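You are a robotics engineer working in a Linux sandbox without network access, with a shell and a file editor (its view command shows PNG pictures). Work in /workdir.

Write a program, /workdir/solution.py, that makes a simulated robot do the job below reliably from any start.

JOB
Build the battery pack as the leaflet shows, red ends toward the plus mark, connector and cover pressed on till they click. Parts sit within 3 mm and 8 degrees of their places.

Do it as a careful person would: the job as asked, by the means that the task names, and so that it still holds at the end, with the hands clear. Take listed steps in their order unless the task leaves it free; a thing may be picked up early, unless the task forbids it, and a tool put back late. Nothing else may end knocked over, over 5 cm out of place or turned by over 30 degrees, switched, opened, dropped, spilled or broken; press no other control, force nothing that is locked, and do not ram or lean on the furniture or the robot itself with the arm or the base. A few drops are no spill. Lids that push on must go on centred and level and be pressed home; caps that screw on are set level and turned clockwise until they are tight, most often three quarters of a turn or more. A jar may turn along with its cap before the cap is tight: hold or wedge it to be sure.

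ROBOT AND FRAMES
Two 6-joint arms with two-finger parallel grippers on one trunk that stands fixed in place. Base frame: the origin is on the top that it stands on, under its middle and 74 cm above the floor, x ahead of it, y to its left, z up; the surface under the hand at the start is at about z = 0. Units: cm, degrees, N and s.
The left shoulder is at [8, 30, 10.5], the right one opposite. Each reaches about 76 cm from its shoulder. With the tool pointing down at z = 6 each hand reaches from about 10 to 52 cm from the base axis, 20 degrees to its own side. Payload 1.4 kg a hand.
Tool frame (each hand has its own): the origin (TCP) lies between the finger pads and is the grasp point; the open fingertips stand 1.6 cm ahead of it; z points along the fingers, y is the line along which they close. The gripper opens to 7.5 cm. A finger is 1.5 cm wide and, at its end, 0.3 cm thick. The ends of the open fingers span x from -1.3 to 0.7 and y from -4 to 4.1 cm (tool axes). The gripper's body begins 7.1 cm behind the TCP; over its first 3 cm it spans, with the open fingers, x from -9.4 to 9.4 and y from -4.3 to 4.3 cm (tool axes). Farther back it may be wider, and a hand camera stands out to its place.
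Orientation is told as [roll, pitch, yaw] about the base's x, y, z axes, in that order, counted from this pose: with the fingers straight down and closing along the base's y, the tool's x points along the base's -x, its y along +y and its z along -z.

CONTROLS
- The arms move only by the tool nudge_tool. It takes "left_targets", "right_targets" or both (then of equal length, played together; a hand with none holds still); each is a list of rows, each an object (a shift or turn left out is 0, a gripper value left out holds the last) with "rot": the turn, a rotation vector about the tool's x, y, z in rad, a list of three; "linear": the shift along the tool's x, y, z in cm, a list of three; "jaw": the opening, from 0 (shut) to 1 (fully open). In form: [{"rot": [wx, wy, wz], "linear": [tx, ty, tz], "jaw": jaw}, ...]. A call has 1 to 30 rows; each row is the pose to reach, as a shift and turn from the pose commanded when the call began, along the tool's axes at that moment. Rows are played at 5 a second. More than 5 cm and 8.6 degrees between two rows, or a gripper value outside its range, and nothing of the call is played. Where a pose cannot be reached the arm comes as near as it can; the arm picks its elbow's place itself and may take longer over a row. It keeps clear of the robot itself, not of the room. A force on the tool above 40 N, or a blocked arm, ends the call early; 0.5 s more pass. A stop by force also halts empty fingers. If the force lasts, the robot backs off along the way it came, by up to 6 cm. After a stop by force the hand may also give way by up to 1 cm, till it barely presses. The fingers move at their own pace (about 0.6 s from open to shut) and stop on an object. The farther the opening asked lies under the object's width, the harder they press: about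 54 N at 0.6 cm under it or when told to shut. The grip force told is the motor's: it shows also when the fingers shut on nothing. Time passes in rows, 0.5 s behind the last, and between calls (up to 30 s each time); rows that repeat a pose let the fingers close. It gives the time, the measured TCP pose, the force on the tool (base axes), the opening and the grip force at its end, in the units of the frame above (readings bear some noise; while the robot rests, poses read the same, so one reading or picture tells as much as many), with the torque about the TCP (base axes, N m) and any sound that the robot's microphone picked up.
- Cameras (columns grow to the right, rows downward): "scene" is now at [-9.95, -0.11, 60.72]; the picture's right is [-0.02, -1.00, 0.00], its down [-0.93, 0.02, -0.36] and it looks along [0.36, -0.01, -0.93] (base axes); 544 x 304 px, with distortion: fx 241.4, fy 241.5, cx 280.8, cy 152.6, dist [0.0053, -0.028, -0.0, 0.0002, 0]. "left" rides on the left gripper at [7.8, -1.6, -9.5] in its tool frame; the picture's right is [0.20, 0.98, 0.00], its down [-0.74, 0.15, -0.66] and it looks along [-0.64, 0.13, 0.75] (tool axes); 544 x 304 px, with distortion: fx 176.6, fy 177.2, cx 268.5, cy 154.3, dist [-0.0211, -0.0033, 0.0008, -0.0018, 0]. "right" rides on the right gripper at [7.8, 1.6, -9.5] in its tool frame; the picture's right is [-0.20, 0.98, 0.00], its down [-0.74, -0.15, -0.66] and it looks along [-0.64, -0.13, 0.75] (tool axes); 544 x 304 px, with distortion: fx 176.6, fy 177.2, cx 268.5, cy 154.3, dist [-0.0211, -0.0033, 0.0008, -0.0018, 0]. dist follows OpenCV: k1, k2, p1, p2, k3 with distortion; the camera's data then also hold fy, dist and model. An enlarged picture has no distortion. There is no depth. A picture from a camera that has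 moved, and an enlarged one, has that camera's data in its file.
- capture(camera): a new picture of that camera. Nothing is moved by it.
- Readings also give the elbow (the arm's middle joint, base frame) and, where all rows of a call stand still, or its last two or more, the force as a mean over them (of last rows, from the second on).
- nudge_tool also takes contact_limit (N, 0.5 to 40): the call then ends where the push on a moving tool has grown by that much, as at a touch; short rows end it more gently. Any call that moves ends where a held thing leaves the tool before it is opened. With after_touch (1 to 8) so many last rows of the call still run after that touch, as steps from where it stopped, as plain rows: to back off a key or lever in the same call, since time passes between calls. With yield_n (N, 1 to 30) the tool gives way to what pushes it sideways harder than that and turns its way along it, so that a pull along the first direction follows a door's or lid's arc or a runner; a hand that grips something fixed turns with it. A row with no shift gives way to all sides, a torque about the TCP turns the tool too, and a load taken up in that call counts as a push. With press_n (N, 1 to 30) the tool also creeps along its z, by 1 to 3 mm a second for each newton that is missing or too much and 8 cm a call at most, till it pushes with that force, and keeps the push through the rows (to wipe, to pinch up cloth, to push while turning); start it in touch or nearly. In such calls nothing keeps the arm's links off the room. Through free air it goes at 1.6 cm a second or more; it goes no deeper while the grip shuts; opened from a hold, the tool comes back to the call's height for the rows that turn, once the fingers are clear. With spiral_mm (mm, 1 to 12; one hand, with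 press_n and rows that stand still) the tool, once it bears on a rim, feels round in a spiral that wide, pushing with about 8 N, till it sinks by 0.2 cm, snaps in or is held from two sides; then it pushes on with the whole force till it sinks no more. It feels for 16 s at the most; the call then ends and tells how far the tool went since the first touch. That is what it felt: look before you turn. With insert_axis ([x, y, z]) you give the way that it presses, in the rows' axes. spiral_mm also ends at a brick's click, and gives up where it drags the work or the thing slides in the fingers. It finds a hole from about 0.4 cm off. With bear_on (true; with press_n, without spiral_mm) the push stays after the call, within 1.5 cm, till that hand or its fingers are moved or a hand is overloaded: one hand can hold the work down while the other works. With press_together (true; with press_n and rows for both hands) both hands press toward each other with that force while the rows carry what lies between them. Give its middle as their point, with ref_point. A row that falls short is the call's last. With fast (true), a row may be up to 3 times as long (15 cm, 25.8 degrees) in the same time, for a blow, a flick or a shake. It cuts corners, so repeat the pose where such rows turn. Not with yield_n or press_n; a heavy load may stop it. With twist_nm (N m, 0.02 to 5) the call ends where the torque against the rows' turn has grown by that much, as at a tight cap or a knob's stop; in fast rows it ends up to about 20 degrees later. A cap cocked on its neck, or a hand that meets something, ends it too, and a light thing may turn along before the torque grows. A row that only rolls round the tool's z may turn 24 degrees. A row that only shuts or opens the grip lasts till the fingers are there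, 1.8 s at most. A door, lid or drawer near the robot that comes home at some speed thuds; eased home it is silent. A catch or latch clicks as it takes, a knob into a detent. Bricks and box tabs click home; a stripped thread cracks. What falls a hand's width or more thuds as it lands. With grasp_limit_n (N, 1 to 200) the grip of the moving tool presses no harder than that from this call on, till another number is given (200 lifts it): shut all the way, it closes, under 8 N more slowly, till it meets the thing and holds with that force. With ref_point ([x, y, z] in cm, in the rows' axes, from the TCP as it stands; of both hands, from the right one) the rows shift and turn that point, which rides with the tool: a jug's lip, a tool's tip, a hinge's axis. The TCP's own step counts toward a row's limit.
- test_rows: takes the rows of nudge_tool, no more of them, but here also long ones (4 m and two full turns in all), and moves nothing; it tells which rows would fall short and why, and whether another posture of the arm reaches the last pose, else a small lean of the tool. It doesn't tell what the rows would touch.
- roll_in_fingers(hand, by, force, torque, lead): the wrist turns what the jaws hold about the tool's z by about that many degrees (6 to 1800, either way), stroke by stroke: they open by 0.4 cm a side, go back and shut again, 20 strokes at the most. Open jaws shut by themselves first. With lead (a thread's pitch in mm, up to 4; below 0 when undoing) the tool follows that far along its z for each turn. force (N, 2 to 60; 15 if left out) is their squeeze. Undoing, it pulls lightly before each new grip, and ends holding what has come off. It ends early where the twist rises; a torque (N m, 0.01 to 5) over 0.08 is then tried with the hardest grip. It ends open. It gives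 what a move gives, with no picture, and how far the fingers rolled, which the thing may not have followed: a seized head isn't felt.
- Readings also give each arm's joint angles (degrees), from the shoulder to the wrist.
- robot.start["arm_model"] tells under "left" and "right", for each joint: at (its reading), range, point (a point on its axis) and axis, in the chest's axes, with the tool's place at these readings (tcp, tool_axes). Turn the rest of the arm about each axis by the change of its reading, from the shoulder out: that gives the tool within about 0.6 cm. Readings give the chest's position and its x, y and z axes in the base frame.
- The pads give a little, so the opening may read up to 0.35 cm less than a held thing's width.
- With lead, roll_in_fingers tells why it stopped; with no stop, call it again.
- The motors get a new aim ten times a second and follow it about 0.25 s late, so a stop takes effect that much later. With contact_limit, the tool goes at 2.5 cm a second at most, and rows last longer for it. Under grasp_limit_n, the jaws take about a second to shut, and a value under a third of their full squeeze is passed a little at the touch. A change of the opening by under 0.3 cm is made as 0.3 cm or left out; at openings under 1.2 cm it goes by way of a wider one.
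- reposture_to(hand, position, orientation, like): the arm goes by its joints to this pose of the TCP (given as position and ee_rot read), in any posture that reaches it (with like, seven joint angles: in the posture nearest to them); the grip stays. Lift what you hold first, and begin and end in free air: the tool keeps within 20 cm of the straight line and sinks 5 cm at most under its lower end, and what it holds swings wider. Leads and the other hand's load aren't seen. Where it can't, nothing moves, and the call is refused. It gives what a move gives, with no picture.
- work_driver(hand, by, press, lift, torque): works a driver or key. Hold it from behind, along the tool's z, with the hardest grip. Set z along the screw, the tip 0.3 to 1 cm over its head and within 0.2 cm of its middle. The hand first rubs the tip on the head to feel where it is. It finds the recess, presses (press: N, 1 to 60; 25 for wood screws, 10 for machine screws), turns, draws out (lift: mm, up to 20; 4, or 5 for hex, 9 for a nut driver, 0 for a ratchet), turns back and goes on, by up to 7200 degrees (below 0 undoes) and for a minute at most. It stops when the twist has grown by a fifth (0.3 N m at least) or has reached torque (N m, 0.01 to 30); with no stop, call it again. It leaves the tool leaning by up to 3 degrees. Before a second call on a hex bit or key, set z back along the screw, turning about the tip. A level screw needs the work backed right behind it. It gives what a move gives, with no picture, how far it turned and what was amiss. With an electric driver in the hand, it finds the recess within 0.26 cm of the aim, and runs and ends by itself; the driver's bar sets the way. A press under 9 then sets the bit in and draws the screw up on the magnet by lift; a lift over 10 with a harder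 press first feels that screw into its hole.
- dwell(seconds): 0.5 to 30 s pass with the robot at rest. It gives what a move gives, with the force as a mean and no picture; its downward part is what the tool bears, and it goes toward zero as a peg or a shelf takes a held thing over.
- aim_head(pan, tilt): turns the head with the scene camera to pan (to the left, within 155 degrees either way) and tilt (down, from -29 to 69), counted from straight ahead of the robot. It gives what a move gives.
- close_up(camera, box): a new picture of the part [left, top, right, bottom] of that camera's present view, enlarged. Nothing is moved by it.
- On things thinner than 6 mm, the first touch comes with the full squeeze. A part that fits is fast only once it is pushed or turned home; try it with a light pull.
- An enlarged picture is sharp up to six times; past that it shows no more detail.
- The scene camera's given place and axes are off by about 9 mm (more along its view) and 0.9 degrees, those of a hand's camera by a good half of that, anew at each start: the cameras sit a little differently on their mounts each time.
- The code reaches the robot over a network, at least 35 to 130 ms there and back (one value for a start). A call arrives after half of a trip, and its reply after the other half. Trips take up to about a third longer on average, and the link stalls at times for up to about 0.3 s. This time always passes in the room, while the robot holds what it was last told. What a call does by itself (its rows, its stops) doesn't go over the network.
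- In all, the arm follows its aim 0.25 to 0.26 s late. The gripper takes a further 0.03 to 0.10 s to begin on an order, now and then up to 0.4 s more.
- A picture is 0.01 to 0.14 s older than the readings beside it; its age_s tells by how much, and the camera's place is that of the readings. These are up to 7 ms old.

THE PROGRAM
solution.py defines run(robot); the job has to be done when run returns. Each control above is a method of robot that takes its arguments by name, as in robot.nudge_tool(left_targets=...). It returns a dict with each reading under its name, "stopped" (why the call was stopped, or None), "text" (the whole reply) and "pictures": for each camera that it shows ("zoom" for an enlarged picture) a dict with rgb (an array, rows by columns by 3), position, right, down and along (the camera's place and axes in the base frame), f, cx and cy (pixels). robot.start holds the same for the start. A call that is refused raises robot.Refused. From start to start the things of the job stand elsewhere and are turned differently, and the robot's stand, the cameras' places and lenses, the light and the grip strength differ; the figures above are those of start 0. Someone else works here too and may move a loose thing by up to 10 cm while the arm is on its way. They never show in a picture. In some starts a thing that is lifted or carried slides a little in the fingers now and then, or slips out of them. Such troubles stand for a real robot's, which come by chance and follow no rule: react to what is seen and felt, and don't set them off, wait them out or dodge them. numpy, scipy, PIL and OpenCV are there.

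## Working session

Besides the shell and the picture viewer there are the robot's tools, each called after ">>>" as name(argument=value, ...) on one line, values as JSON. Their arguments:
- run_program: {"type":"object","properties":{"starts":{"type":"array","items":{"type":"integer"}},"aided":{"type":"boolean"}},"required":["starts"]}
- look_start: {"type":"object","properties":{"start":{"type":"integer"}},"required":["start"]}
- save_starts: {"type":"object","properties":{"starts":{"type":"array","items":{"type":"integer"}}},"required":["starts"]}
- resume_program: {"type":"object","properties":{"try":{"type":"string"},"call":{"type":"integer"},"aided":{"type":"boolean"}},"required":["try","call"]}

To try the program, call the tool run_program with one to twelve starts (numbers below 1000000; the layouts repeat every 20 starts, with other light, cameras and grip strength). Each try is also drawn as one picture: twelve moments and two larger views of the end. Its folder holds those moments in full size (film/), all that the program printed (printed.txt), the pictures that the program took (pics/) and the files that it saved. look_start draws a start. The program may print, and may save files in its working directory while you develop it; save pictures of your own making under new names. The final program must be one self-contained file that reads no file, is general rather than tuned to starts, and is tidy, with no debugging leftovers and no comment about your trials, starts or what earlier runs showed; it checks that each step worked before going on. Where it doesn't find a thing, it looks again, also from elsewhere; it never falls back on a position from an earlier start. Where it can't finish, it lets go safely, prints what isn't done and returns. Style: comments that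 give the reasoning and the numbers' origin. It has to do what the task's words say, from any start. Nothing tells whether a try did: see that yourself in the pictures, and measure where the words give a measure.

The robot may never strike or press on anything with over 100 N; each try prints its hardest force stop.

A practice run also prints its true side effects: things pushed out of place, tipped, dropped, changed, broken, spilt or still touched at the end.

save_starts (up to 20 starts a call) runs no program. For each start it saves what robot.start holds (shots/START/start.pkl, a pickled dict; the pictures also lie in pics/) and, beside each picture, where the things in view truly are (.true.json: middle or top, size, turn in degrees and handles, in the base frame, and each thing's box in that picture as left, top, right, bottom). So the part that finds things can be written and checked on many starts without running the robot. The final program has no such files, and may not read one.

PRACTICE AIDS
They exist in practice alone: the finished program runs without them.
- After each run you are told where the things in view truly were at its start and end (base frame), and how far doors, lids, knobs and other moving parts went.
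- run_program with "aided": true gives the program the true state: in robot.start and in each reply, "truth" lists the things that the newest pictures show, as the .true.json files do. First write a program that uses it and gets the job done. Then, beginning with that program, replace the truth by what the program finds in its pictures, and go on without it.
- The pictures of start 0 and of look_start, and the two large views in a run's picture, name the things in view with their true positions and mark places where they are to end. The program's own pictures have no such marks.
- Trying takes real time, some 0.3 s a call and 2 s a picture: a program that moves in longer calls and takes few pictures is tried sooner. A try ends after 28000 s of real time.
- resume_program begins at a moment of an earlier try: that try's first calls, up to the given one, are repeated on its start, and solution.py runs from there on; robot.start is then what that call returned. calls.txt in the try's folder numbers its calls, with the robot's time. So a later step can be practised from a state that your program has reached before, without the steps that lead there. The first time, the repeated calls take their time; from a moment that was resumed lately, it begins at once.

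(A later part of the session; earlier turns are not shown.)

>>> run_program(starts=[7000,6180,6160,7002,7020,7040,7060,7080,7100,7039,7059,7079], aided=true)

```text
start 7000: the program ran to its end; ended at 717 s after 493 calls; force stops 0; side effects: none; picture: runs/062_start7000/film.png
truly, at the start (base frame, cm): battery cell middle [15.9, 22.5, 1.5], turned 90.0 degrees; battery cell middle [15.9, 17.9, 1.5], turned 90.0 degrees; battery cell middle [15.9, 13.3, 1.5], turned 90.0 degrees; battery cell middle [15.9, 8.7, 1.5], turned 90.0 degrees; battery cell middle [15.9, 4.1, 1.5], turned 90.0 degrees; battery cell middle [15.4, -2.8, 1.4], turned 92.0 degrees; blue contact plate middle [15.9, -16.9, 1.4], turned -90.0 degrees; white contact plate middle [15.9, -6.5, 1.4], turned -90.0 degrees; white contact plate middle [15.9, -22.1, 1.4], turned -90.0 degrees; red contact plate middle [15.9, -11.7, 1.4], turned -90.0 degrees; protection board middle [0.6, -16.3, 0.9], turned 78.0 degrees; battery connector middle [36.0, -4.7, 0.8], turned -18.0 degrees; battery cover middle [38.2, 11.1, 0.6], turned -87.0 degrees; lid hinge middle [28.9, 36.0, 1.4], turned 0.0 degrees; lid hinge middle [28.9, 41.0, 1.4], turned 0.0 degrees; flat battery middle [37.4, 46.0, 1.3], turned -90.0 degrees
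truly, at the end (base frame, cm): battery connector middle [28.3, -12.3, 2.0], turned -90.0 degrees; battery cover middle [28.3, 0.0, 2.8], turned -91.0 degrees; processor middle [21.4, 51.8, 1.0], turned 0.0 degrees; radio card middle [21.4, 45.0, 1.0], turned -90.0 degrees; speaker middle [28.9, 52.5, 1.4], turned -90.0 degrees; memory stick middle [14.6, 39.8, 1.0], turned -90.0 degrees; speaker middle [28.9, 47.3, 1.4], turned -90.0 degrees; port board middle [21.4, 38.5, 1.3], turned -90.0 degrees; lid hinge middle [28.9, 41.0, 1.4], turned 0.0 degrees; coin cell middle [21.4, 33.0, 1.0], turned -90.0 degrees; lid hinge middle [28.9, 36.0, 1.4], turned 0.0 degrees; flat battery middle [37.4, 46.0, 1.3], turned -90.0 degrees; leaflet middle [54.3, 74.0, 13.3], turned -90.0 degrees
The pack is built.

start 6180: the program ran to its end; ended at 766 s after 517 calls; force stops 0; side effects: none; picture: runs/062_start6180/film.png
truly, at the start (base frame, cm): battery cell middle [15.9, 22.5, 1.5], turned 90.0 degrees; battery cell middle [15.9, 17.9, 1.5], turned 90.0 degrees; battery cell middle [15.9, 13.3, 1.5], turned 90.0 degrees; battery cell middle [15.9, 8.7, 1.5], turned 90.0 degrees; battery cell middle [15.9, 4.1, 1.5], turned 90.0 degrees; battery cell middle [15.4, -2.8, 1.4], turned 92.0 degrees; blue contact plate middle [15.9, -16.9, 1.4], turned -90.0 degrees; white contact plate middle [15.9, -22.1, 1.4], turned -90.0 degrees; red contact plate middle [15.9, -11.7, 1.4], turned -90.0 degrees; protection board middle [0.6, -16.3, 0.9], turned 78.0 degrees; battery connector middle [36.0, -4.7, 0.8], turned -18.0 degrees; battery cover middle [38.2, 11.1, 0.6], turned -87.0 degrees; lid hinge middle [28.9, 36.0, 1.4], turned 0.0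 degrees; lid hinge middle [28.9, 41.0, 1.4], turned 0.0 degrees; flat battery middle [37.4, 46.0, 1.3], turned -90.0 degrees; coin cell middle [21.4, 33.0, 1.0], turned -90.0 degrees
truly, at the end (base frame, cm): battery connector middle [28.3, -12.3, 2.0], turned -91.0 degrees; battery cover middle [28.3, 0.0, 2.8], turned -90.0 degrees; processor middle [21.4, 51.8, 1.0], turned 0.0 degrees; radio card middle [21.4, 45.0, 1.0], turned -90.0 degrees; speaker middle [28.9, 52.5, 1.4], turned -90.0 degrees; memory stick middle [14.6, 39.8, 1.0], turned -90.0 degrees; speaker middle [28.9, 47.3, 1.4], turned -90.0 degrees; port board middle [21.4, 38.5, 1.3], turned -90.0 degrees; lid hinge middle [28.9, 41.0, 1.4], turned 0.0 degrees; coin cell middle [21.4, 33.0, 1.0], turned -90.0 degrees; lid hinge middle [28.9, 36.0, 1.4], turned 0.0 degrees; flat battery middle [37.4, 46.0, 1.3], turned -90.0 degrees; leaflet middle [54.3, 74.0, 13.3], turned -90.0 degrees
The pack is built.

start 6160: the program ran to its end; ended at 794 s after 518 calls; force stops 0; side effects: none; picture: runs/062_start6160/film.png
truly, at the start (base frame, cm): battery cell middle [15.9, 22.5, 1.5], turned 90.0 degrees; battery cell middle [15.9, 17.9, 1.5], turned 90.0 degrees; battery cell middle [15.9, 13.3, 1.5], turned 90.0 degrees; battery cell middle [15.9, 8.7, 1.5], turned 90.0 degrees; battery cell middle [15.9, 4.1, 1.5], turned 90.0 degrees; battery cell middle [15.4, -2.8, 1.4], turned 92.0 degrees; blue contact plate middle [15.9, -16.9, 1.4], turned -90.0 degrees; white contact plate middle [15.9, -6.5, 1.4], turned -90.0 degrees; white contact plate middle [15.9, -22.1, 1.4], turned -90.0 degrees; red contact plate middle [15.9, -11.7, 1.4], turned -90.0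 degrees; protection board middle [0.6, -16.3, 0.9], turned 78.0 degrees; battery connector middle [36.0, -4.7, 0.8], turned -18.0 degrees; battery cover middle [38.2, 11.1, 0.6], turned -87.0 degrees; lid hinge middle [28.9, 36.0, 1.4], turned 0.0 degrees; lid hinge middle [28.9, 41.0, 1.4], turned 0.0 degrees; flat battery middle [37.4, 46.0, 1.3], turned -90.0 degrees
truly, at the end (base frame, cm): battery connector middle [28.3, -12.3, 2.0], turned -90.0 degrees; battery cover middle [28.3, 0.0, 2.8], turned -90.0 degrees; processor middle [21.4, 51.8, 1.0], turned 0.0 degrees; radio card middle [21.4, 45.0, 1.0], turned -90.0 degrees; speaker middle [28.9, 52.5, 1.4], turned -90.0 degrees; memory stick middle [14.6, 39.8, 1.0], turned -90.0 degrees; speaker middle [28.9, 47.3, 1.4], turned -90.0 degrees; port board middle [21.4, 38.5, 1.3], turned -90.0 degrees; lid hinge middle [28.9, 41.0, 1.4], turned 0.0 degrees; coin cell middle [21.4, 33.0, 1.0], turned -90.0 degrees; lid hinge middle [28.9, 36.0, 1.4], turned 0.0 degrees; flat battery middle [37.4, 46.0, 1.3], turned -90.0 degrees; leaflet middle [54.3, 74.0, 13.3], turned -90.0 degrees
The pack is built.

start 7002: the program ran to its end; ended at 739 s after 486 calls; force stops 0; side effects: none; picture: runs/062_start7002/film.png
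truly, at the start (base frame, cm): battery cell middle [25.9, 27.5, 1.5], turned 90.0 degrees; battery cell middle [25.9, 22.9, 1.5], turned 90.0 degrees; battery cell middle [25.9, 18.3, 1.5], turned 90.0 degrees; battery cell middle [25.9, 13.7, 1.5], turned 90.0 degrees; battery cell middle [25.9, 9.1, 1.5], turned 90.0 degrees; battery cell middle [26.2, 2.2, 1.4], turned 90.0 degrees; blue contact plate middle [25.9, -11.9, 1.4], turned -90.0 degrees; white contact plate middle [25.9, -1.5, 1.4], turned -90.0 degrees; white contact plate middle [25.9, -17.1, 1.4], turned -90.0 degrees; red contact plate middle [25.9, -6.7, 1.4], turned -90.0 degrees; protection board middle [37.7, -15.1, 0.9], turned 0.0 degrees; battery connector middle [51.6, -5.5, 0.8], turned -139.0 degrees; battery cover middle [48.5, 14.1, 0.6], turned -82.0 degrees; lid hinge middle [38.9, 41.0, 1.4], turned 0.0 degrees; coin cell middle [31.4, 38.0, 1.0], turned -90.0 degrees; port board middle [31.4, 43.5, 1.3], turned -90.0 degrees
truly, at the end (base frame, cm): battery connector middle [38.3, -7.3, 2.0], turned -90.0 degrees; battery cover middle [38.3, 5.0, 2.8], turned -90.0 degrees; memory stick middle [24.6, 55.0, 1.0], turned -90.0 degrees; memory stick middle [24.6, 44.8, 1.0], turned -90.0 degrees; radio card middle [31.4, 50.0, 1.0], turned -90.0 degrees; processor middle [31.4, 56.8, 1.0], turned 0.0 degrees; port board middle [31.4, 43.5, 1.3], turned -90.0 degrees; coin cell middle [31.4, 38.0, 1.0], turned -90.0 degrees; speaker middle [38.9, 52.3, 1.4], turned -90.0 degrees; lid hinge middle [38.9, 46.0, 1.4], turned 0.0 degrees; speaker middle [38.9, 57.5, 1.4], turned -90.0 degrees; lid hinge middle [38.9, 41.0, 1.4], turned 0.0 degrees; flat battery middle [47.4, 51.0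, 1.3], turned -90.0 degrees
The pack is built.

start 7020: the program ran to its end; ended at 792 s after 500 calls; force stops 0; side effects: none; picture: runs/062_start7020/film.png
truly, at the start (base frame, cm): battery cell middle [15.9, 22.5, 1.5], turned 90.0 degrees; battery cell middle [15.9, 17.9, 1.5], turned 90.0 degrees; battery cell middle [15.9, 13.3, 1.5], turned 90.0 degrees; battery cell middle [15.9, 8.7, 1.5], turned 90.0 degrees; battery cell middle [15.9, 4.1, 1.5], turned 90.0 degrees; battery cell middle [15.4, -2.8, 1.4], turned 92.0 degrees; blue contact plate middle [15.9, -16.9, 1.4], turned -90.0 degrees; white contact plate middle [15.9, -22.1, 1.4], turned -90.0 degrees; red contact plate middle [15.9, -11.7, 1.4], turned -90.0 degrees; protection board middle [0.6, -16.3, 0.9], turned 78.0 degrees; battery connector middle [36.0, -4.7, 0.8], turned -18.0 degrees; battery cover middle [38.2, 11.1, 0.6], turned -87.0 degrees; lid hinge middle [28.9, 36.0, 1.4], turned 0.0 degrees; lid hinge middle [28.9, 41.0, 1.4], turned 0.0 degrees; flat battery middle [37.4, 46.0, 1.3], turned -90.0 degrees; coin cell middle [21.4, 33.0, 1.0], turned -90.0 degrees
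truly, at the end (base frame, cm): battery connector middle [28.3, -12.3, 2.0], turned -91.0 degrees; battery cover middle [28.3, 0.0, 2.8], turned -90.0 degrees; processor middle [21.4, 51.8, 1.0], turned 0.0 degrees; radio card middle [21.4, 45.0, 1.0], turned -90.0 degrees; speaker middle [28.9, 52.5, 1.4], turned -90.0 degrees; speaker middle [28.9, 47.3, 1.4], turned -90.0 degrees; port board middle [21.4, 38.5, 1.3], turned -90.0 degrees; lid hinge middle [28.9, 41.0, 1.4], turned 0.0 degrees; coin cell middle [21.4, 33.0, 1.0], turned -90.0 degrees; lid hinge middle [28.9, 36.0, 1.4], turned 0.0 degrees; flat battery middle [37.4, 46.0, 1.3], turned -90.0 degrees; leaflet middle [54.3, 74.0, 13.3], turned -90.0 degrees
The pack is built.

start 7040: the program ran to its end; ended at 714 s after 478 calls; force stops 0; side effects: none; picture: runs/062_start7040/film.png
truly, at the start (base frame, cm): battery cell middle [15.9, 22.5, 1.5], turned 90.0 degrees; battery cell middle [15.9, 17.9, 1.5], turned 90.0 degrees; battery cell middle [15.9, 13.3, 1.5], turned 90.0 degrees; battery cell middle [15.9, 8.7, 1.5], turned 90.0 degrees; battery cell middle [15.9, 4.1, 1.5], turned 90.0 degrees; battery cell middle [15.4, -2.8, 1.4], turned 92.0 degrees; blue contact plate middle [15.9, -16.9, 1.4], turned -90.0 degrees; white contact plate middle [15.9, -6.5, 1.4], turned -90.0 degrees; white contact plate middle [15.9, -22.1, 1.4], turned -90.0 degrees; red contact plate middle [15.9, -11.7, 1.4], turned -90.0 degrees; protection board middle [0.6, -16.3, 0.9], turned 78.0 degrees; battery connector middle [36.0, -4.7, 0.8], turned -18.0 degrees; battery cover middle [38.2, 11.1, 0.6], turned -87.0 degrees; lid hinge middle [28.9, 36.0, 1.4], turned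 0.0 degrees; lid hinge middle [28.9, 41.0, 1.4], turned 0.0 degrees; flat battery middle [37.4, 46.0, 1.3], turned -90.0 degrees
truly, at the end (base frame, cm): battery connector middle [28.3, -12.3, 2.0], turned -91.0 degrees; battery cover middle [28.3, 0.0, 2.8], turned -90.0 degrees; processor middle [21.4, 51.8, 1.0], turned 0.0 degrees; radio card middle [21.4, 45.0, 1.0], turned -90.0 degrees; speaker middle [28.9, 52.5, 1.4], turned -90.0 degrees; memory stick middle [14.6, 39.8, 1.0], turned -90.0 degrees; speaker middle [28.9, 47.3, 1.4], turned -90.0 degrees; port board middle [21.4, 38.5, 1.3], turned -90.0 degrees; lid hinge middle [28.9, 41.0, 1.4], turned 0.0 degrees; coin cell middle [21.4, 33.0, 1.0], turned -90.0 degrees; lid hinge middle [28.9, 36.0, 1.4], turned 0.0 degrees; flat battery middle [37.4, 46.0, 1.3], turned -90.0 degrees; leaflet middle [54.3, 74.0, 13.3], turned -90.0 degrees
The pack is built.

start 7060: the program ran to its end; ended at 1612 s after 912 calls; force stops 1, the hardest at 41 N; side effects: none; picture: runs/062_start7060/film.png
truly, at the start (base frame, cm): battery cell middle [15.9, 22.5, 1.5], turned 90.0 degrees; battery cell middle [15.9, 17.9, 1.5], turned 90.0 degrees; battery cell middle [15.9, 13.3, 1.5], turned 90.0 degrees; battery cell middle [15.9, 8.7, 1.5], turned 90.0 degrees; battery cell middle [15.9, 4.1, 1.5], turned 90.0 degrees; battery cell middle [15.4, -2.8, 1.4], turned 92.0 degrees; blue contact plate middle [15.9, -16.9, 1.4], turned -90.0 degrees; white contact plate middle [15.9, -6.5, 1.4], turned -90.0 degrees; white contact plate middle [15.9, -22.1, 1.4], turned -90.0 degrees; red contact plate middle [15.9, -11.7, 1.4], turned -90.0 degrees; protection board middle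 [0.6, -16.3, 0.9], turned 78.0 degrees; battery connector middle [36.0, -4.7, 0.8], turned -18.0 degrees; battery cover middle [38.2, 11.1, 0.6], turned -87.0 degrees; lid hinge middle [28.9, 36.0, 1.4], turned 0.0 degrees; lid hinge middle [28.9, 41.0, 1.4], turned 0.0 degrees; flat battery middle [37.4, 46.0, 1.3], turned -90.0 degrees
truly, at the end (base frame, cm): battery cell middle [15.9, 22.5, 1.5], turned 90.0 degrees; battery cell middle [15.9, 17.9, 1.5], turned 90.0 degrees; battery cell middle [15.9, 13.3, 1.5], turned 90.0 degrees; battery cell middle [15.9, 8.7, 1.5], turned 90.0 degrees; battery cell middle [15.9, 4.1, 1.5], turned 90.0 degrees; battery cell middle [15.4, -2.8, 1.4], turned 92.0 degrees; blue contact plate middle [27.8, 10.7, 2.1], turned 89.0 degrees; white contact plate middle [15.9, -6.5, 1.4], turned -90.0 degrees; white contact plate middle [15.9, -22.1, 1.4], turned -90.0 degrees; red contact plate middle [15.9, -11.7, 1.4], turned -90.0 degrees; protection board middle [30.7, -0.1, 2.1], turned 90.0 degrees; battery connector middle [36.0, -4.7, 0.8], turned -18.0 degrees; battery cover middle [37.3, 11.3, 0.6], turned -90.0 degrees; processor middle [21.4, 51.8, 1.0], turned 0.0 degrees; radio card middle [21.4, 45.0, 1.0], turned -90.0 degrees; memory stick middle [14.6, 39.8, 1.0], turned -90.0 degrees
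Trouble: something holds the hand off its place.
Trouble: the white plate keeps turning up elsewhere.
Trouble: the fingers didn't close on the white plate.
Trouble: something holds the hand off its place.
Trouble: the fingers didn't close on the white plate.
Trouble: something holds the hand off its place.
Trouble: something holds the hand off its place.
Trouble: the fingers didn't close on the white plate.
Trouble: the white plate keeps turning up elsewhere.
Trouble: the fingers didn't close on the white plate.
Trouble: something holds the hand off its place.
Trouble: the fingers didn't close on the white plate.
Trouble: the fingers didn't close on the white plate.
Trouble: the fingers didn't close on the white plate.
Trouble: something holds the hand off its place.
Trouble: the fingers didn't close on the white plate.
Trouble: the fingers didn't close on the white plate.
Trouble: the fingers didn't close on the white plate.
Trouble: something holds the hand off its place.
Trouble: the arm was stopped on its way.
Not done: white plate, white plate, red plate, cell, cell, cell, cell, cell, cell, connector, cover

start 7080: the program ran to its end; ended at 833 s after 547 calls; force stops 0; side effects: none; picture: runs/062_start7080/film.png
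truly, at the start (base frame, cm): battery cell middle [15.9, 22.5, 1.5], turned 90.0 degrees; battery cell middle [15.9, 17.9, 1.5], turned 90.0 degrees; battery cell middle [15.9, 13.3, 1.5], turned 90.0 degrees; battery cell middle [15.9, 8.7, 1.5], turned 90.0 degrees; battery cell middle [15.9, 4.1, 1.5], turned 90.0 degrees; battery cell middle [15.4, -2.8, 1.4], turned 92.0 degrees; blue contact plate middle [15.9, -16.9, 1.4], turned -90.0 degrees; white contact plate middle [15.9, -6.5, 1.4], turned -90.0 degrees; white contact plate middle [15.9, -22.1, 1.4], turned -90.0 degrees; red contact plate middle [15.9, -11.7, 1.4], turned -90.0 degrees; protection board middle [0.6, -16.3, 0.9], turned 78.0 degrees; battery connector middle [36.0, -4.7, 0.8], turned -18.0 degrees; battery cover middle [38.2, 11.1, 0.6], turned -87.0 degrees; lid hinge middle [28.9, 36.0, 1.4], turned 0.0 degrees; lid hinge middle [28.9, 41.0, 1.4], turned 0.0 degrees; flat battery middle [37.4, 46.0, 1.3], turned -90.0 degrees
truly, at the end (base frame, cm): battery connector middle [28.3, -12.3, 2.0], turned -90.0 degrees; battery cover middle [28.3, 0.0, 2.8], turned -90.0 degrees; processor middle [21.4, 51.8, 1.0], turned 0.0 degrees; radio card middle [21.4, 45.0, 1.0], turned -90.0 degrees; speaker middle [28.9, 52.5, 1.4], turned -90.0 degrees; memory stick middle [14.6, 39.8, 1.0], turned -90.0 degrees; speaker middle [28.9, 47.3, 1.4], turned -90.0 degrees; port board middle [21.4, 38.5, 1.3], turned -90.0 degrees; lid hinge middle [28.9, 41.0, 1.4], turned 0.0 degrees; coin cell middle [21.4, 33.0, 1.0], turned -90.0 degrees; lid hinge middle [28.9, 36.0, 1.4], turned 0.0 degrees; flat battery middle [37.4, 46.0, 1.3], turned -90.0 degrees; leaflet middle [54.3, 74.0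, 13.3], turned -90.0 degrees
The pack is built.

start 7100: the program ran to its end; ended at 788 s after 508 calls; force stops 0; side effects: none; picture: runs/062_start7100/film.png
truly, at the start (base frame, cm): battery cell middle [15.9, 22.5, 1.5], turned 90.0 degrees; battery cell middle [15.9, 17.9, 1.5], turned 90.0 degrees; battery cell middle [15.9, 13.3, 1.5], turned 90.0 degrees; battery cell middle [15.9, 8.7, 1.5], turned 90.0 degrees; battery cell middle [15.9, 4.1, 1.5], turned 90.0 degrees; battery cell middle [15.4, -2.8, 1.4], turned 92.0 degrees; blue contact plate middle [15.9, -16.9, 1.4], turned -90.0 degrees; white contact plate middle [15.9, -6.5, 1.4], turned -90.0 degrees; white contact plate middle [15.9, -22.1, 1.4], turned -90.0 degrees; red contact plate middle [15.9, -11.7, 1.4], turned -90.0 degrees; protection board middle [0.6, -16.3, 0.9], turned 78.0 degrees; battery connector middle [36.0, -4.7, 0.8], turned -18.0 degrees; battery cover middle [38.2, 11.1, 0.6], turned -87.0 degrees; lid hinge middle [28.9, 36.0, 1.4], turned 0.0 degrees; lid hinge middle [28.9, 41.0, 1.4], turned 0.0 degrees; flat battery middle [37.4, 46.0, 1.3], turned -90.0 degrees
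truly, at the end (base frame, cm): battery connector middle [28.3, -12.3, 2.0], turned -90.0 degrees; battery cover middle [28.3, 0.0, 2.8], turned -90.0 degrees; processor middle [21.4, 51.8, 1.0], turned 0.0 degrees; radio card middle [21.4, 45.0, 1.0], turned -90.0 degrees; speaker middle [28.9, 52.5, 1.4], turned -90.0 degrees; memory stick middle [14.6, 39.8, 1.0], turned -90.0 degrees; speaker middle [28.9, 47.3, 1.4], turned -90.0 degrees; port board middle [21.4, 38.5, 1.3], turned -90.0 degrees; lid hinge middle [28.9, 41.0, 1.4], turned 0.0 degrees; coin cell middle [21.4, 33.0, 1.0], turned -90.0 degrees; lid hinge middle [28.9, 36.0, 1.4], turned 0.0 degrees; flat battery middle [37.4, 46.0, 1.3], turned -90.0 degrees; leaflet middle [54.3, 74.0, 13.3], turned -90.0 degrees
The pack is built.

start 7039: the program ran to its end; ended at 679 s after 476 calls; force stops 0; side effects: none; picture: runs/062_start7039/film.png
truly, at the start (base frame, cm): battery cell middle [20.9, 17.5, 1.5], turned 90.0 degrees; battery cell middle [20.9, 12.9, 1.5], turned 90.0 degrees; battery cell middle [20.9, 8.3, 1.5], turned 90.0 degrees; battery cell middle [20.9, 3.7, 1.5], turned 90.0 degrees; battery cell middle [20.9, -0.9, 1.5], turned 90.0 degrees; battery cell middle [20.9, -5.5, 1.5], turned 90.0 degrees; blue contact plate middle [20.9, -21.9, 1.4], turned -90.0 degrees; white contact plate middle [20.9, -11.5, 1.4], turned -90.0 degrees; white contact plate middle [20.9, -27.1, 1.4], turned -90.0 degrees; red contact plate middle [20.9, -16.7, 1.4], turned -90.0 degrees; protection board middle [1.8, -13.0, 0.9], turned -32.0 degrees; battery connector middle [38.5, -33.7, 0.8], turned 22.0 degrees; battery cover middle [43.4, 17.9, 0.7],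 turned -94.0 degrees; lid hinge middle [33.9, 31.0, 1.4], turned 0.0 degrees; lid hinge middle [33.9, 36.0, 1.4], turned 0.0 degrees; flat battery middle [42.4, 41.0, 1.3], turned -90.0 degrees
truly, at the end (base frame, cm): battery connector middle [33.3, -17.3, 2.0], turned 90.0 degrees; battery cover middle [33.3, -5.0, 2.8], turned -90.0 degrees; memory stick middle [19.6, 45.0, 1.0], turned -90.0 degrees; processor middle [26.4, 46.8, 1.0], turned 0.0 degrees; radio card middle [26.4, 40.0, 1.0], turned -90.0 degrees; memory stick middle [19.6, 34.8, 1.0], turned -90.0 degrees; speaker middle [33.9, 47.5, 1.4], turned -90.0 degrees; speaker middle [33.9, 42.3, 1.4], turned -90.0 degrees; port board middle [26.4, 33.5, 1.3], turned -90.0 degrees; lid hinge middle [33.9, 36.0, 1.4], turned 0.0 degrees; coin cell middle [26.4, 28.0, 1.0], turned -90.0 degrees; lid hinge middle [33.9, 31.0, 1.4], turned 0.0 degrees; flat battery middle [42.4, 41.0, 1.3], turned -90.0 degrees
The pack is built.

start 7059: the program ran to its end; ended at 698 s after 506 calls; force stops 0; side effects: none; picture: runs/062_start7059/film.png
truly, at the start (base frame, cm): battery cell middle [20.9, 17.5, 1.5], turned 90.0 degrees; battery cell middle [20.9, 12.9, 1.5], turned 90.0 degrees; battery cell middle [20.9, 8.3, 1.5], turned 90.0 degrees; battery cell middle [20.9, 3.7, 1.5], turned 90.0 degrees; battery cell middle [20.9, -0.9, 1.5], turned 90.0 degrees; battery cell middle [20.9, -5.5, 1.5], turned 90.0 degrees; blue contact plate middle [20.9, -21.9, 1.4], turned -90.0 degrees; white contact plate middle [20.9, -11.5, 1.4], turned -90.0 degrees; white contact plate middle [20.9, -27.1, 1.4], turned -90.0 degrees; red contact plate middle [20.9, -16.7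, 1.4], turned -90.0 degrees; protection board middle [1.8, -13.0, 0.9], turned -32.0 degrees; battery connector middle [38.5, -33.7, 0.8], turned 22.0 degrees; battery cover middle [43.4, 17.9, 0.7], turned -94.0 degrees; lid hinge middle [33.9, 31.0, 1.4], turned 0.0 degrees; lid hinge middle [33.9, 36.0, 1.4], turned 0.0 degrees; flat battery middle [42.4, 41.0, 1.3], turned -90.0 degrees
truly, at the end (base frame, cm): battery connector middle [33.3, -17.3, 2.0], turned 90.0 degrees; battery cover middle [33.3, -5.0, 2.8], turned -90.0 degrees; memory stick middle [19.6, 45.0, 1.0], turned -90.0 degrees; processor middle [26.4, 46.8, 1.0], turned 0.0 degrees; radio card middle [26.4, 40.0, 1.0], turned -90.0 degrees; memory stick middle [19.6, 34.8, 1.0], turned -90.0 degrees; speaker middle [33.9, 47.5, 1.4], turned -90.0 degrees; speaker middle [33.9, 42.3, 1.4], turned -90.0 degrees; port board middle [26.4, 33.5, 1.3], turned -90.0 degrees; lid hinge middle [33.9, 36.0, 1.4], turned 0.0 degrees; coin cell middle [26.4, 28.0, 1.0], turned -90.0 degrees; lid hinge middle [33.9, 31.0, 1.4], turned 0.0 degrees; flat battery middle [42.4, 41.0, 1.3], turned -90.0 degrees
The pack is built.

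start 7079: the program ran to its end; ended at 745 s after 496 calls; force stops 0; side effects: none; picture: runs/062_start7079/film.png
truly, at the start (base frame, cm): battery cell middle [20.9, 17.5, 1.5], turned 90.0 degrees; battery cell middle [20.9, 12.9, 1.5], turned 90.0 degrees; battery cell middle [20.9, 8.3, 1.5], turned 90.0 degrees; battery cell middle [20.9, 3.7, 1.5], turned 90.0 degrees; battery cell middle [20.9, -0.9, 1.5], turned 90.0 degrees; battery cell middle [20.9, -5.5, 1.5], turned 90.0 degrees; blue contact plate middle [20.9, -21.9, 1.4], turned -90.0 degrees; white contact plate middle [20.9, -11.5, 1.4], turned -90.0 degrees; white contact plate middle [20.9, -27.1, 1.4], turned -90.0 degrees; red contact plate middle [20.9, -16.7, 1.4], turned -90.0 degrees; protection board middle [1.8, -13.0, 0.9], turned -32.0 degrees; battery connector middle [38.5, -33.7, 0.8], turned 22.0 degrees; battery cover middle [43.4, 17.9, 0.7], turned -94.0 degrees; lid hinge middle [33.9, 31.0, 1.4], turned 0.0 degrees; lid hinge middle [33.9, 36.0, 1.4], turned 0.0 degrees; flat battery middle [42.4, 41.0, 1.3], turned -90.0 degrees
truly, at the end (base frame, cm): battery connector middle [33.3, -17.3, 2.0], turned 90.0 degrees; battery cover middle [33.3, -5.0, 2.8], turned -90.0 degrees; memory stick middle [19.6, 45.0, 1.0], turned -90.0 degrees; processor middle [26.4, 46.8, 1.0], turned 0.0 degrees; radio card middle [26.4, 40.0, 1.0], turned -90.0 degrees; memory stick middle [19.6, 34.8, 1.0], turned -90.0 degrees; speaker middle [33.9, 47.5, 1.4], turned -90.0 degrees; speaker middle [33.9, 42.3, 1.4], turned -90.0 degrees; port board middle [26.4, 33.5, 1.3], turned -90.0 degrees; lid hinge middle [33.9, 36.0, 1.4], turned 0.0 degrees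; coin cell middle [26.4, 28.0, 1.0], turned -90.0 degrees; lid hinge middle [33.9, 31.0, 1.4], turned 0.0 degrees; flat battery middle [42.4, 41.0, 1.3], turned -90.0 degrees
The pack is built.
```

```bash
cd /workdir && grep -v "fit[0-9]* \(fitted\|locate\)\|  miss\|  load q" runs/062_start7060/notes.txt | awk -F'[][]' '$2<=20 || ($2>=85 && $2<=330)' | cut -c1-260
```

```text
[15]    fit0 find_jig jig q0.74 n1515 [ 0.47 -0.33 -1.27 -0.   -0.    0.56 -0.03]
[15]    identify cover [(0.74, 10.1, 11.2), (0.11, 17.6, 0.9), (0.07, 17.9, 8.0), (0.09, 32.4, -7.8), (0.01, -3.9, 20.5), (0.07, 28.5, 4.5), (0.06, 30.6, 8.4), (0.04, -1.9, 18.0), (0.02, -5.6, 31.0)]
[15]    identify cell [(0.6, -12.3, 13.2), (0.45, -12.3, 17.8), (0.52, -12.4, 22.4), (0.58, -12.4, 8.6), (0.34, -12.3, 4.2), (0.42, -12.8, -2.9), (0.13, -13.3, 15.6)]
[15]    identify board [(0.47, -27.6, -16.3)]
[15]    identify connector [(0.62, 7.7, -4.7), (0.12, 34.4, 15.1), (0.08, 6.2, -5.7), (0.07, 25.3, 17.7)]
[15]    identify blue plate [(0.41, -12.3, -16.9), (0.09, 24.8, -10.9), (0.1, 23.6, -12.5), (0.02, 26.3, -0.9), (0.04, 24.4, -1.7), (0.1, 23.7, -12.5), (0.01, 22.8, -15.8), (0.06, 24.8, -19.8)]
[15]    identify white plate [(0.5, 16.1, -3.2), (0.4, 25.5, -7.9), (0.31, 26.4, -12.2), (0.44, 24.4, 21.0), (0.47, 24.8, 7.2), (0.47, 15.4, 1.8), (0.51, 15.7, -8.9), (0.57, 15.9, -15.8), (0.53, 15.3, 6.0)]
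[15]    identify red plate [(0.5, -12.3, -11.7), (0.04, 26.0, -19.1)]
[15] survey base [-26.67   0.6    0.  ] 3 1 [('cover', 10.1, 11.2), ('cell', -12.3, 13.2), ('cell', -12.4, 8.6), ('cell', -12.4, 22.4), ('cell', -12.3, 17.8), ('cell', -12.8, -2.9), ('cell', -12.3, 4.2), ('board', -27.6, -16.3), ('connector', 7.7, -4.7), ('blu
[15] meet_jig left t=129
[17]    gap 7.0 -> 6.99 0.1
[18]    fit81 calibrate fingers q0.68 n167 [-0.03  0.57  0.47 -0.71  0.84 -1.09  0.01]
[18]    fit82 calibrate fingers q0.67 n166 [ 0.    0.    0.03 -0.05  0.04 -0.1   0.02]
[19]    gap 1.5 -> 1.51 0.0
[20]    fit83 calibrate fingers q0.50 n189 [-0.04  0.05  0.04 -0.04 -0.27  0.36 -0.  ]
[20]    fit84 calibrate fingers q0.51 n189 [-0.01  0.02  0.09 -0.12 -0.09  0.22  0.01]
[85]    fit139 looks_seated board q0.67 n169 [-0.06 -0.    0.03  0.03 -0.61 -0.03  0.02]
[85] seated board [ 0.   -0.06  0.03  0.61  0.03 -0.03] 0.67
[85] plan right blue plate [-12.26 -16.9    1.4 ] grasp [-0.07  0.    1.88] [-0.14  0.   -0.99] seat [-0.36 10.65  2.1 ]
[85] pick right blue plate t=255
[87]    identify blue plate [(0.53, -12.5, -17.0)]
[87]    sighted [0.92, 0.92] [-0.26 -0.15 -0.   -0.02  0.04 -0.  ]
[91]    last blue plate q0.66 n96 [-0.    0.02 -0.    0.01 -0.01  0.18]
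[93]    sound -0.01
[98]    gap 0 -> 0.29 54.0
[100] place right blue plate t=270
[116] left [ 0.   -0.05  0.13  0.38 -0.44 -0.34] 0 0
[117]    gap 1.19 -> 1.19 0.0
[120]    fit155 looks_seated blue plate q0.66 n74 [ 0.08 -0.    0.04  0.   -1.41 -0.01 -0.01]
[120] seated blue plate [-0.08  0.    0.04 -0.    1.41 -0.01] 0.66
[120] plan right white plate [ 15.9  -15.85   0.9 ] grasp [-0.3   0.    1.78] [ 0.  0. -1.] seat [-0.36  3.55  2.1 ]
[120] pick right white plate t=305
[122]    identify white plate [(0.37, 16.8, -12.2), (0.27, 16.8, -12.8), (0.2, 16.3, -15.8), (0.2, 18.1, -11.1)]
[122]    sighted [0.52, 0.52] [0.91 3.62 0.   0.01 0.01 0.23]
[122] plan right white plate [ 16.81 -12.23   0.9 ] grasp [0.3  0.   1.78] [ 0.  0. -1.] seat [-0.36  3.55  2.1 ]
[122] pick right white plate t=314
[125]    identify white plate [(0.23, 20.4, -14.3), (0.04, 18.1, -9.0), (0.1, 20.6, -9.2), (0.19, 20.9, -9.7), (0.61, 17.8, -11.2), (0.16, 17.9, -7.7), (0.11, 17.9, -11.5), (0.08, 19.8, -11.3)]
[125]    sighted [0.87, 0.92] [ 0.99  1.83  0.   -0.03 -0.01 -2.08]
[133]    trimmed [ 0.66  0.01 -0.31  0.06 -1.48 -0.16]
[134] TROUBLE something holds the hand off its place
[149]    identify cover [(0.78, 10.1, 11.2), (0.07, 18.1, 6.6), (0.04, -3.7, 17.9), (0.03, -2.4, 22.6), (0.06, 32.6, 4.6), (0.05, 15.8, -3.1), (0.04, 33.4, -5.9), (0.06, 30.0, -9.6), (0.06, 31.8, -23.4)]
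[149]    identify cell [(0.59, -12.3, 13.2), (0.44, -12.3, 17.8), (0.52, -12.4, 22.4), (0.56, -12.4, 8.6), (0.32, -12.3, 4.2), (0.42, -12.8, -2.8), (0.11, -13.5, 23.1), (0.14, -13.4, 15.5)]
[149]    identify connector [(0.63, 7.7, -4.8), (0.14, 36.1, 11.1), (0.08, 27.0, 14.2)]
[149]    identify white plate [(0.43, 16.5, 0.2), (0.52, 16.9, -6.5), (0.33, 26.2, 1.7), (0.38, 26.4, -11.5), (0.22, 27.2, -17.9), (0.53, 26.3, 17.7), (0.48, 16.6, -2.7), (0.6, 16.5, -18.6), (0.24, 27.1, -23.0)]
[149]    identify red plate [(0.51, -12.3, -11.7), (0.01, 27.5, -22.8)]
[149] survey base [-26.67   0.6    0.  ] 3 1 [('cover', 10.1, 11.2), ('cell', -12.3, 13.2), ('cell', -12.4, 8.6), ('cell', -12.4, 22.4), ('cell', -12.3, 17.8), ('cell', -12.8, -2.8), ('cell', -12.3, 4.2), ('connector', 7.7, -4.8), ('white plate', 16.5, -18.6),
[149] plan right white plate [ 16.55 -18.63   0.9 ] grasp [-0.3   0.    1.78] [ 0.  0. -1.] seat [-0.36  3.55  2.1 ]
[149] pick right white plate t=374
[151]    identify white plate [(0.24, 18.0, -13.8), (0.37, 20.4, -21.3), (0.36, 19.2, -19.8), (0.1, 18.4, -19.4), (0.04, 22.4, -13.8), (0.04, 20.0, -14.8), (0.05, 18.0, -16.9)]
[151]    sighted [0.42, 0.42] [   3.81   -2.63    0.      0.03   -0.12 -145.45]
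[151] plan right white plate [ 20.36 -21.26   0.9 ] grasp [0.3  0.   1.78] [ 0.  0. -1.] seat [-0.36  3.55  2.1 ]
[151] pick right white plate t=392
[154]    identify white plate []
[154]    sighted [0.11] [-1.12  3.4  -0.01 -0.01  0.    3.93]
[159]    identify white plate [(0.46, -16.2, -10.7), (0.34, -30.8, 8.1), (0.46, -3.5, -4.2), (0.07, -17.6, -10.5), (0.1, -19.1, -10.4)]
[159] plan right white plate [-16.22 -10.67   0.9 ] grasp [-0.3   0.    1.78] [ 0.  0. -1.] seat [-0.36  3.55  2.1 ]
[159] pick right white plate t=413
[161]    identify white plate []
[161]    sighted [0.15] [  0.63   0.72   0.    -0.07  -0.03 -14.96]
[166]    identify white plate [(0.6, 13.0, 12.1), (0.24, 18.2, 24.3), (0.5, 14.3, 22.2), (0.43, 17.3, 28.2), (0.44, 13.5, 13.1), (0.61, 14.8, 15.8), (0.64, -12.4, -6.2), (0.41, 15.4, 26.1), (0.38, 15.7, 18.5)]
[166] TROUBLE the white plate keeps turning up elsewhere
[181]    identify cover [(0.7, 9.8, 11.2), (0.12, 17.2, 6.3), (0.1, 17.2, 0.5), (0.02, -1.1, 18.9), (0.03, -4.1, 20.5), (0.02, -2.7, 17.6), (0.05, 30.2, -10.1), (0.06, 16.7, 5.7), (0.06, 13.9, -6.2)]
[181]    identify cell [(0.6, -12.3, 13.2), (0.46, -12.3, 17.8), (0.52, -12.4, 22.4), (0.58, -12.4, 8.6), (0.31, -12.3, 4.2), (0.41, -12.8, -2.8), (0.06, -14.5, 24.1), (0.14, -13.5, 15.5), (0.13, 43.5, -11.7)]
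[181]    identify connector [(0.63, 7.7, -4.8), (0.11, 34.2, 23.0), (0.07, 25.1, 25.0), (0.08, 24.3, 24.7)]
[181]    identify white plate [(0.24, 22.1, -7.4), (0.24, 21.1, -11.6), (0.33, 24.5, 15.3), (0.45, 25.1, 28.1), (0.73, 13.2, 7.2), (0.32, 22.9, 1.5), (0.88, 13.1, 6.3), (0.57, 12.1, -5.3), (0.62, 14.2, 14.6)]
[181]    identify red plate [(0.51, -12.3, -11.7), (0.02, 18.1, -10.4), (0.02, 21.0, -11.3), (0.04, 43.2, -11.3), (0.02, 43.8, -9.1), (0.07, 42.2, -12.7)]
[181] survey base [-26.67   0.6    0.  ] 3 1 [('cover', 9.8, 11.2), ('cell', -12.3, 13.2), ('cell', -12.4, 8.6), ('cell', -12.4, 22.4), ('cell', -12.3, 17.8), ('cell', -12.8, -2.8), ('cell', -12.3, 4.2), ('connector', 7.7, -4.8), ('white plate', 13.1, 6.3), ('
[181] plan left white plate [13.23  7.21  0.9 ] grasp [-0.3   0.    1.78] [ 0.  0. -1.] seat [-0.36 -3.55  2.1 ]
[181] pick left white plate t=455
[183]    identify white plate [(0.37, 10.2, 12.2), (0.62, 11.2, 12.0), (0.21, 9.9, 12.1), (0.09, 9.8, 9.2), (0.07, 8.2, 9.1), (0.44, 11.1, 13.7), (0.16, 8.5, 12.1), (0.25, 10.2, 7.6)]
[183]    sighted [0.68, 0.87] [ 0.15 -1.77 -0.    0.04 -0.01 -0.73]
[188]    last white plate q0.50 n96 [ 0.39 -0.24 -0.    0.01 -0.01  1.24]
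[196]    gap 0 -> 0.0 41.5
[197]    gap 2.59 -> 2.61 0.1
[197] TROUBLE the fingers didn't close on the white plate
[199] retrieve t=481
[212]    located [(0.15, True, 4.4, 13.3, 2.6), (0.15, True, 4.4, 13.3, 2.6), (0.08, True, 4.3, 14.3, 0.4), (0.08, True, 4.3, 14.3, 0.4)]
[227]    identify cover [(0.81, 9.2, 11.3), (0.08, 17.0, 2.0), (0.03, -4.0, 18.9), (0.06, 16.0, 8.3), (0.04, -4.0, 21.7), (0.06, 31.8, -13.5), (0.04, 33.2, 4.9), (0.04, 33.5, 4.7), (0.04, 31.0, -8.8)]
[227]    identify cell [(0.6, -12.3, 13.2), (0.45, -12.3, 17.8), (0.52, -12.4, 22.4), (0.56, -12.4, 8.6), (0.35, -12.3, 4.2), (0.41, -12.8, -2.8), (0.07, -13.6, 23.5), (0.14, -13.3, 15.5)]
[227]    identify connector [(0.63, 7.7, -4.8), (0.12, 36.1, 22.3), (0.13, 25.9, 24.1)]
[227]    identify white plate [(0.52, 17.0, 4.7), (0.38, 16.5, 0.4), (0.4, 26.4, -1.3), (0.29, 27.2, -5.5), (0.36, 27.7, 1.7), (0.41, 25.6, 11.9), (0.52, 16.6, -3.2), (0.52, 17.0, 8.1), (0.52, 17.1, -7.0)]
[227]    identify red plate [(0.51, -12.3, -11.7), (0.04, 24.0, -11.4), (0.06, 26.5, -12.7)]
[227] survey base [-26.67   0.6    0.  ] 3 1 [('cover', 9.2, 11.3), ('cell', -12.3, 13.2), ('cell', -12.4, 8.6), ('cell', -12.4, 22.4), ('cell', -12.3, 17.8), ('cell', -12.8, -2.8), ('cell', -12.3, 4.2), ('connector', 7.7, -4.8), ('white plate', 17.0, 8.1), ('
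[227] plan right white plate [17.08 -7.    0.9 ] grasp [-0.3   0.    1.78] [ 0.  0. -1.] seat [-0.36 -3.55  2.1 ]
[227] pick right white plate t=541
[230]    identify white plate [(0.59, 17.5, -4.6), (0.52, 17.2, -2.2), (0.18, 17.5, -7.7), (0.18, 15.3, -1.0), (0.04, 18.8, -6.2)]
[230]    sighted [0.68, 0.68] [ 0.46  2.4  -0.   -0.06  0.   -8.42]
[230] plan left white plate [17.01  8.14  0.9 ] grasp [-0.07  0.    1.88] [-0.14  0.   -0.99] seat [-0.36  3.55  2.1 ]
[230] pick left white plate t=557
[235]    identify white plate []
[235]    sighted [0.9] [0.63 0.28 0.   0.02 0.02 0.5 ]
[243]    trimmed [ 0.57  0.01 -0.3   0.12 -1.36  0.26]
[244]    last white plate q0.83 n98 [-0.2   0.68  0.    0.03  0.   -0.01]
[246]    sound 0.91
[253]    trimmed [ 1.28  0.08  0.01  0.   -3.43  0.68]
[254] TROUBLE something holds the hand off its place
[269]    identify cover [(0.81, 9.2, 11.3), (0.09, 16.1, 2.8), (0.03, -4.0, 20.9), (0.08, 15.4, 8.9), (0.06, -3.2, 16.9), (0.03, 1.4, 32.2), (0.03, 33.4, 4.4), (0.03, 31.4, -3.8), (0.04, 15.1, -2.9)]
[269]    identify cell [(0.6, -12.3, 13.2), (0.45, -12.3, 17.8), (0.57, -12.4, 8.6), (0.52, -12.4, 22.4), (0.34, -12.3, 4.2), (0.41, -12.8, -2.8), (0.06, -14.6, 23.9), (0.14, -13.2, 15.5)]
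[269]    identify connector [(0.63, 7.7, -4.8), (0.12, 36.1, 22.2), (0.1, 26.9, 24.3)]
[269]    identify white plate [(0.43, 16.6, -2.0), (0.26, 27.2, -5.4), (0.33, 27.4, 0.7), (0.46, 26.4, 28.1), (0.55, 16.6, -3.7), (0.32, 25.4, 10.8), (0.42, 26.5, -1.3), (0.55, 17.0, 9.2), (0.52, 17.1, -10.0)]
[269]    identify red plate [(0.5, -12.3, -11.7), (0.04, 24.0, -11.4), (0.01, 26.7, -11.9)]
[269] survey base [-26.67   0.6    0.  ] 3 1 [('cover', 9.2, 11.3), ('cell', -12.3, 13.2), ('cell', -12.4, 8.6), ('cell', -12.4, 22.4), ('cell', -12.3, 17.8), ('cell', -12.8, -2.8), ('cell', -12.3, 4.2), ('connector', 7.7, -4.8), ('white plate', 16.6, -3.7), (
[269] plan left white plate [17.01  9.2   0.9 ] grasp [0.52 0.   1.8 ] [-0.14  0.   -0.99] seat [-0.36 -3.55  2.1 ]
[269] pick left white plate t=642
[271]    identify white plate [(0.35, 8.9, 12.7), (0.07, 13.8, 10.0), (0.02, 14.1, 12.7)]
[271]    sighted [0.43, 0.46] [ 0.23  1.75 -0.   -0.28  0.   -0.43]
[275]    last white plate q0.65 n93 [ 0.14 -0.54  0.    0.03  0.    0.81]
[277]    sound 0.47
[285]    gap 0 -> 0.0 37.0
[286]    gap 2.59 -> 2.58 0.0
[286] TROUBLE the fingers didn't close on the white plate
[288] retrieve t=670
[301]    located [(0.02, False, 12.9, 15.6, -0.2), (0.02, False, 13.2, 15.6, -0.1), (0.0, True, 20.0, 8.4, 0.5), (0.0, True, 20.0, 8.4, 0.5)]
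[315]    identify cover [(0.8, 9.2, 11.3), (0.1, 16.3, 5.3), (0.06, 15.9, -1.2), (0.03, -4.1, 17.0), (0.02, -4.0, 21.3), (0.04, 19.3, 0.3), (0.06, 32.7, 21.7), (0.03, 33.4, 9.6), (0.07, 30.9, -2.9)]
[315]    identify cell [(0.59, -12.3, 13.2), (0.47, -12.3, 17.8), (0.56, -12.4, 8.6), (0.52, -12.4, 22.4), (0.32, -12.3, 4.2), (0.42, -12.8, -2.8), (0.15, -13.3, 15.5)]
[315]    identify connector [(0.61, 7.7, -4.7), (0.1, 35.8, 28.3), (0.09, 26.3, 29.8)]
[315]    identify white plate [(0.43, 16.9, 2.4), (0.5, 16.5, -2.8), (0.44, 17.4, 30.2), (0.33, 27.2, -1.8), (0.41, 27.3, 6.4), (0.41, 27.3, 6.4), (0.39, 26.0, 17.1), (0.45, 16.9, 29.2), (0.7, 16.6, 21.0)]
[315]    identify red plate [(0.51, -12.3, -11.7), (0.04, 26.9, -6.7)]
[315] survey base [-26.67   0.6    0.  ] 3 1 [('cover', 9.2, 11.3), ('cell', -12.3, 13.2), ('cell', -12.4, 8.6), ('cell', -12.4, 22.4), ('cell', -12.3, 17.8), ('cell', -12.8, -2.8), ('cell', -12.3, 4.2), ('connector', 7.7, -4.7), ('white plate', 16.6, 21.0), (
[315] plan left white plate [16.56 20.99  0.9 ] grasp [-0.3   0.    1.78] [ 0.  0. -1.] seat [-0.36 -3.55  2.1 ]
[315] pick left white plate t=739
[318]    identify white plate [(0.11, 19.1, 18.1)]
[318]    sighted [0.26, 0.9] [ 0.98 -1.25  0.    0.06  0.03 -0.23]
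[326]    trimmed [ 0.51 -0.   -0.26 -0.04 -1.18  0.16]
[327]    last white plate q0.83 n95 [-0.18  0.53  0.   -0.    0.   -0.1 ]
[329]    sound 0.39
```

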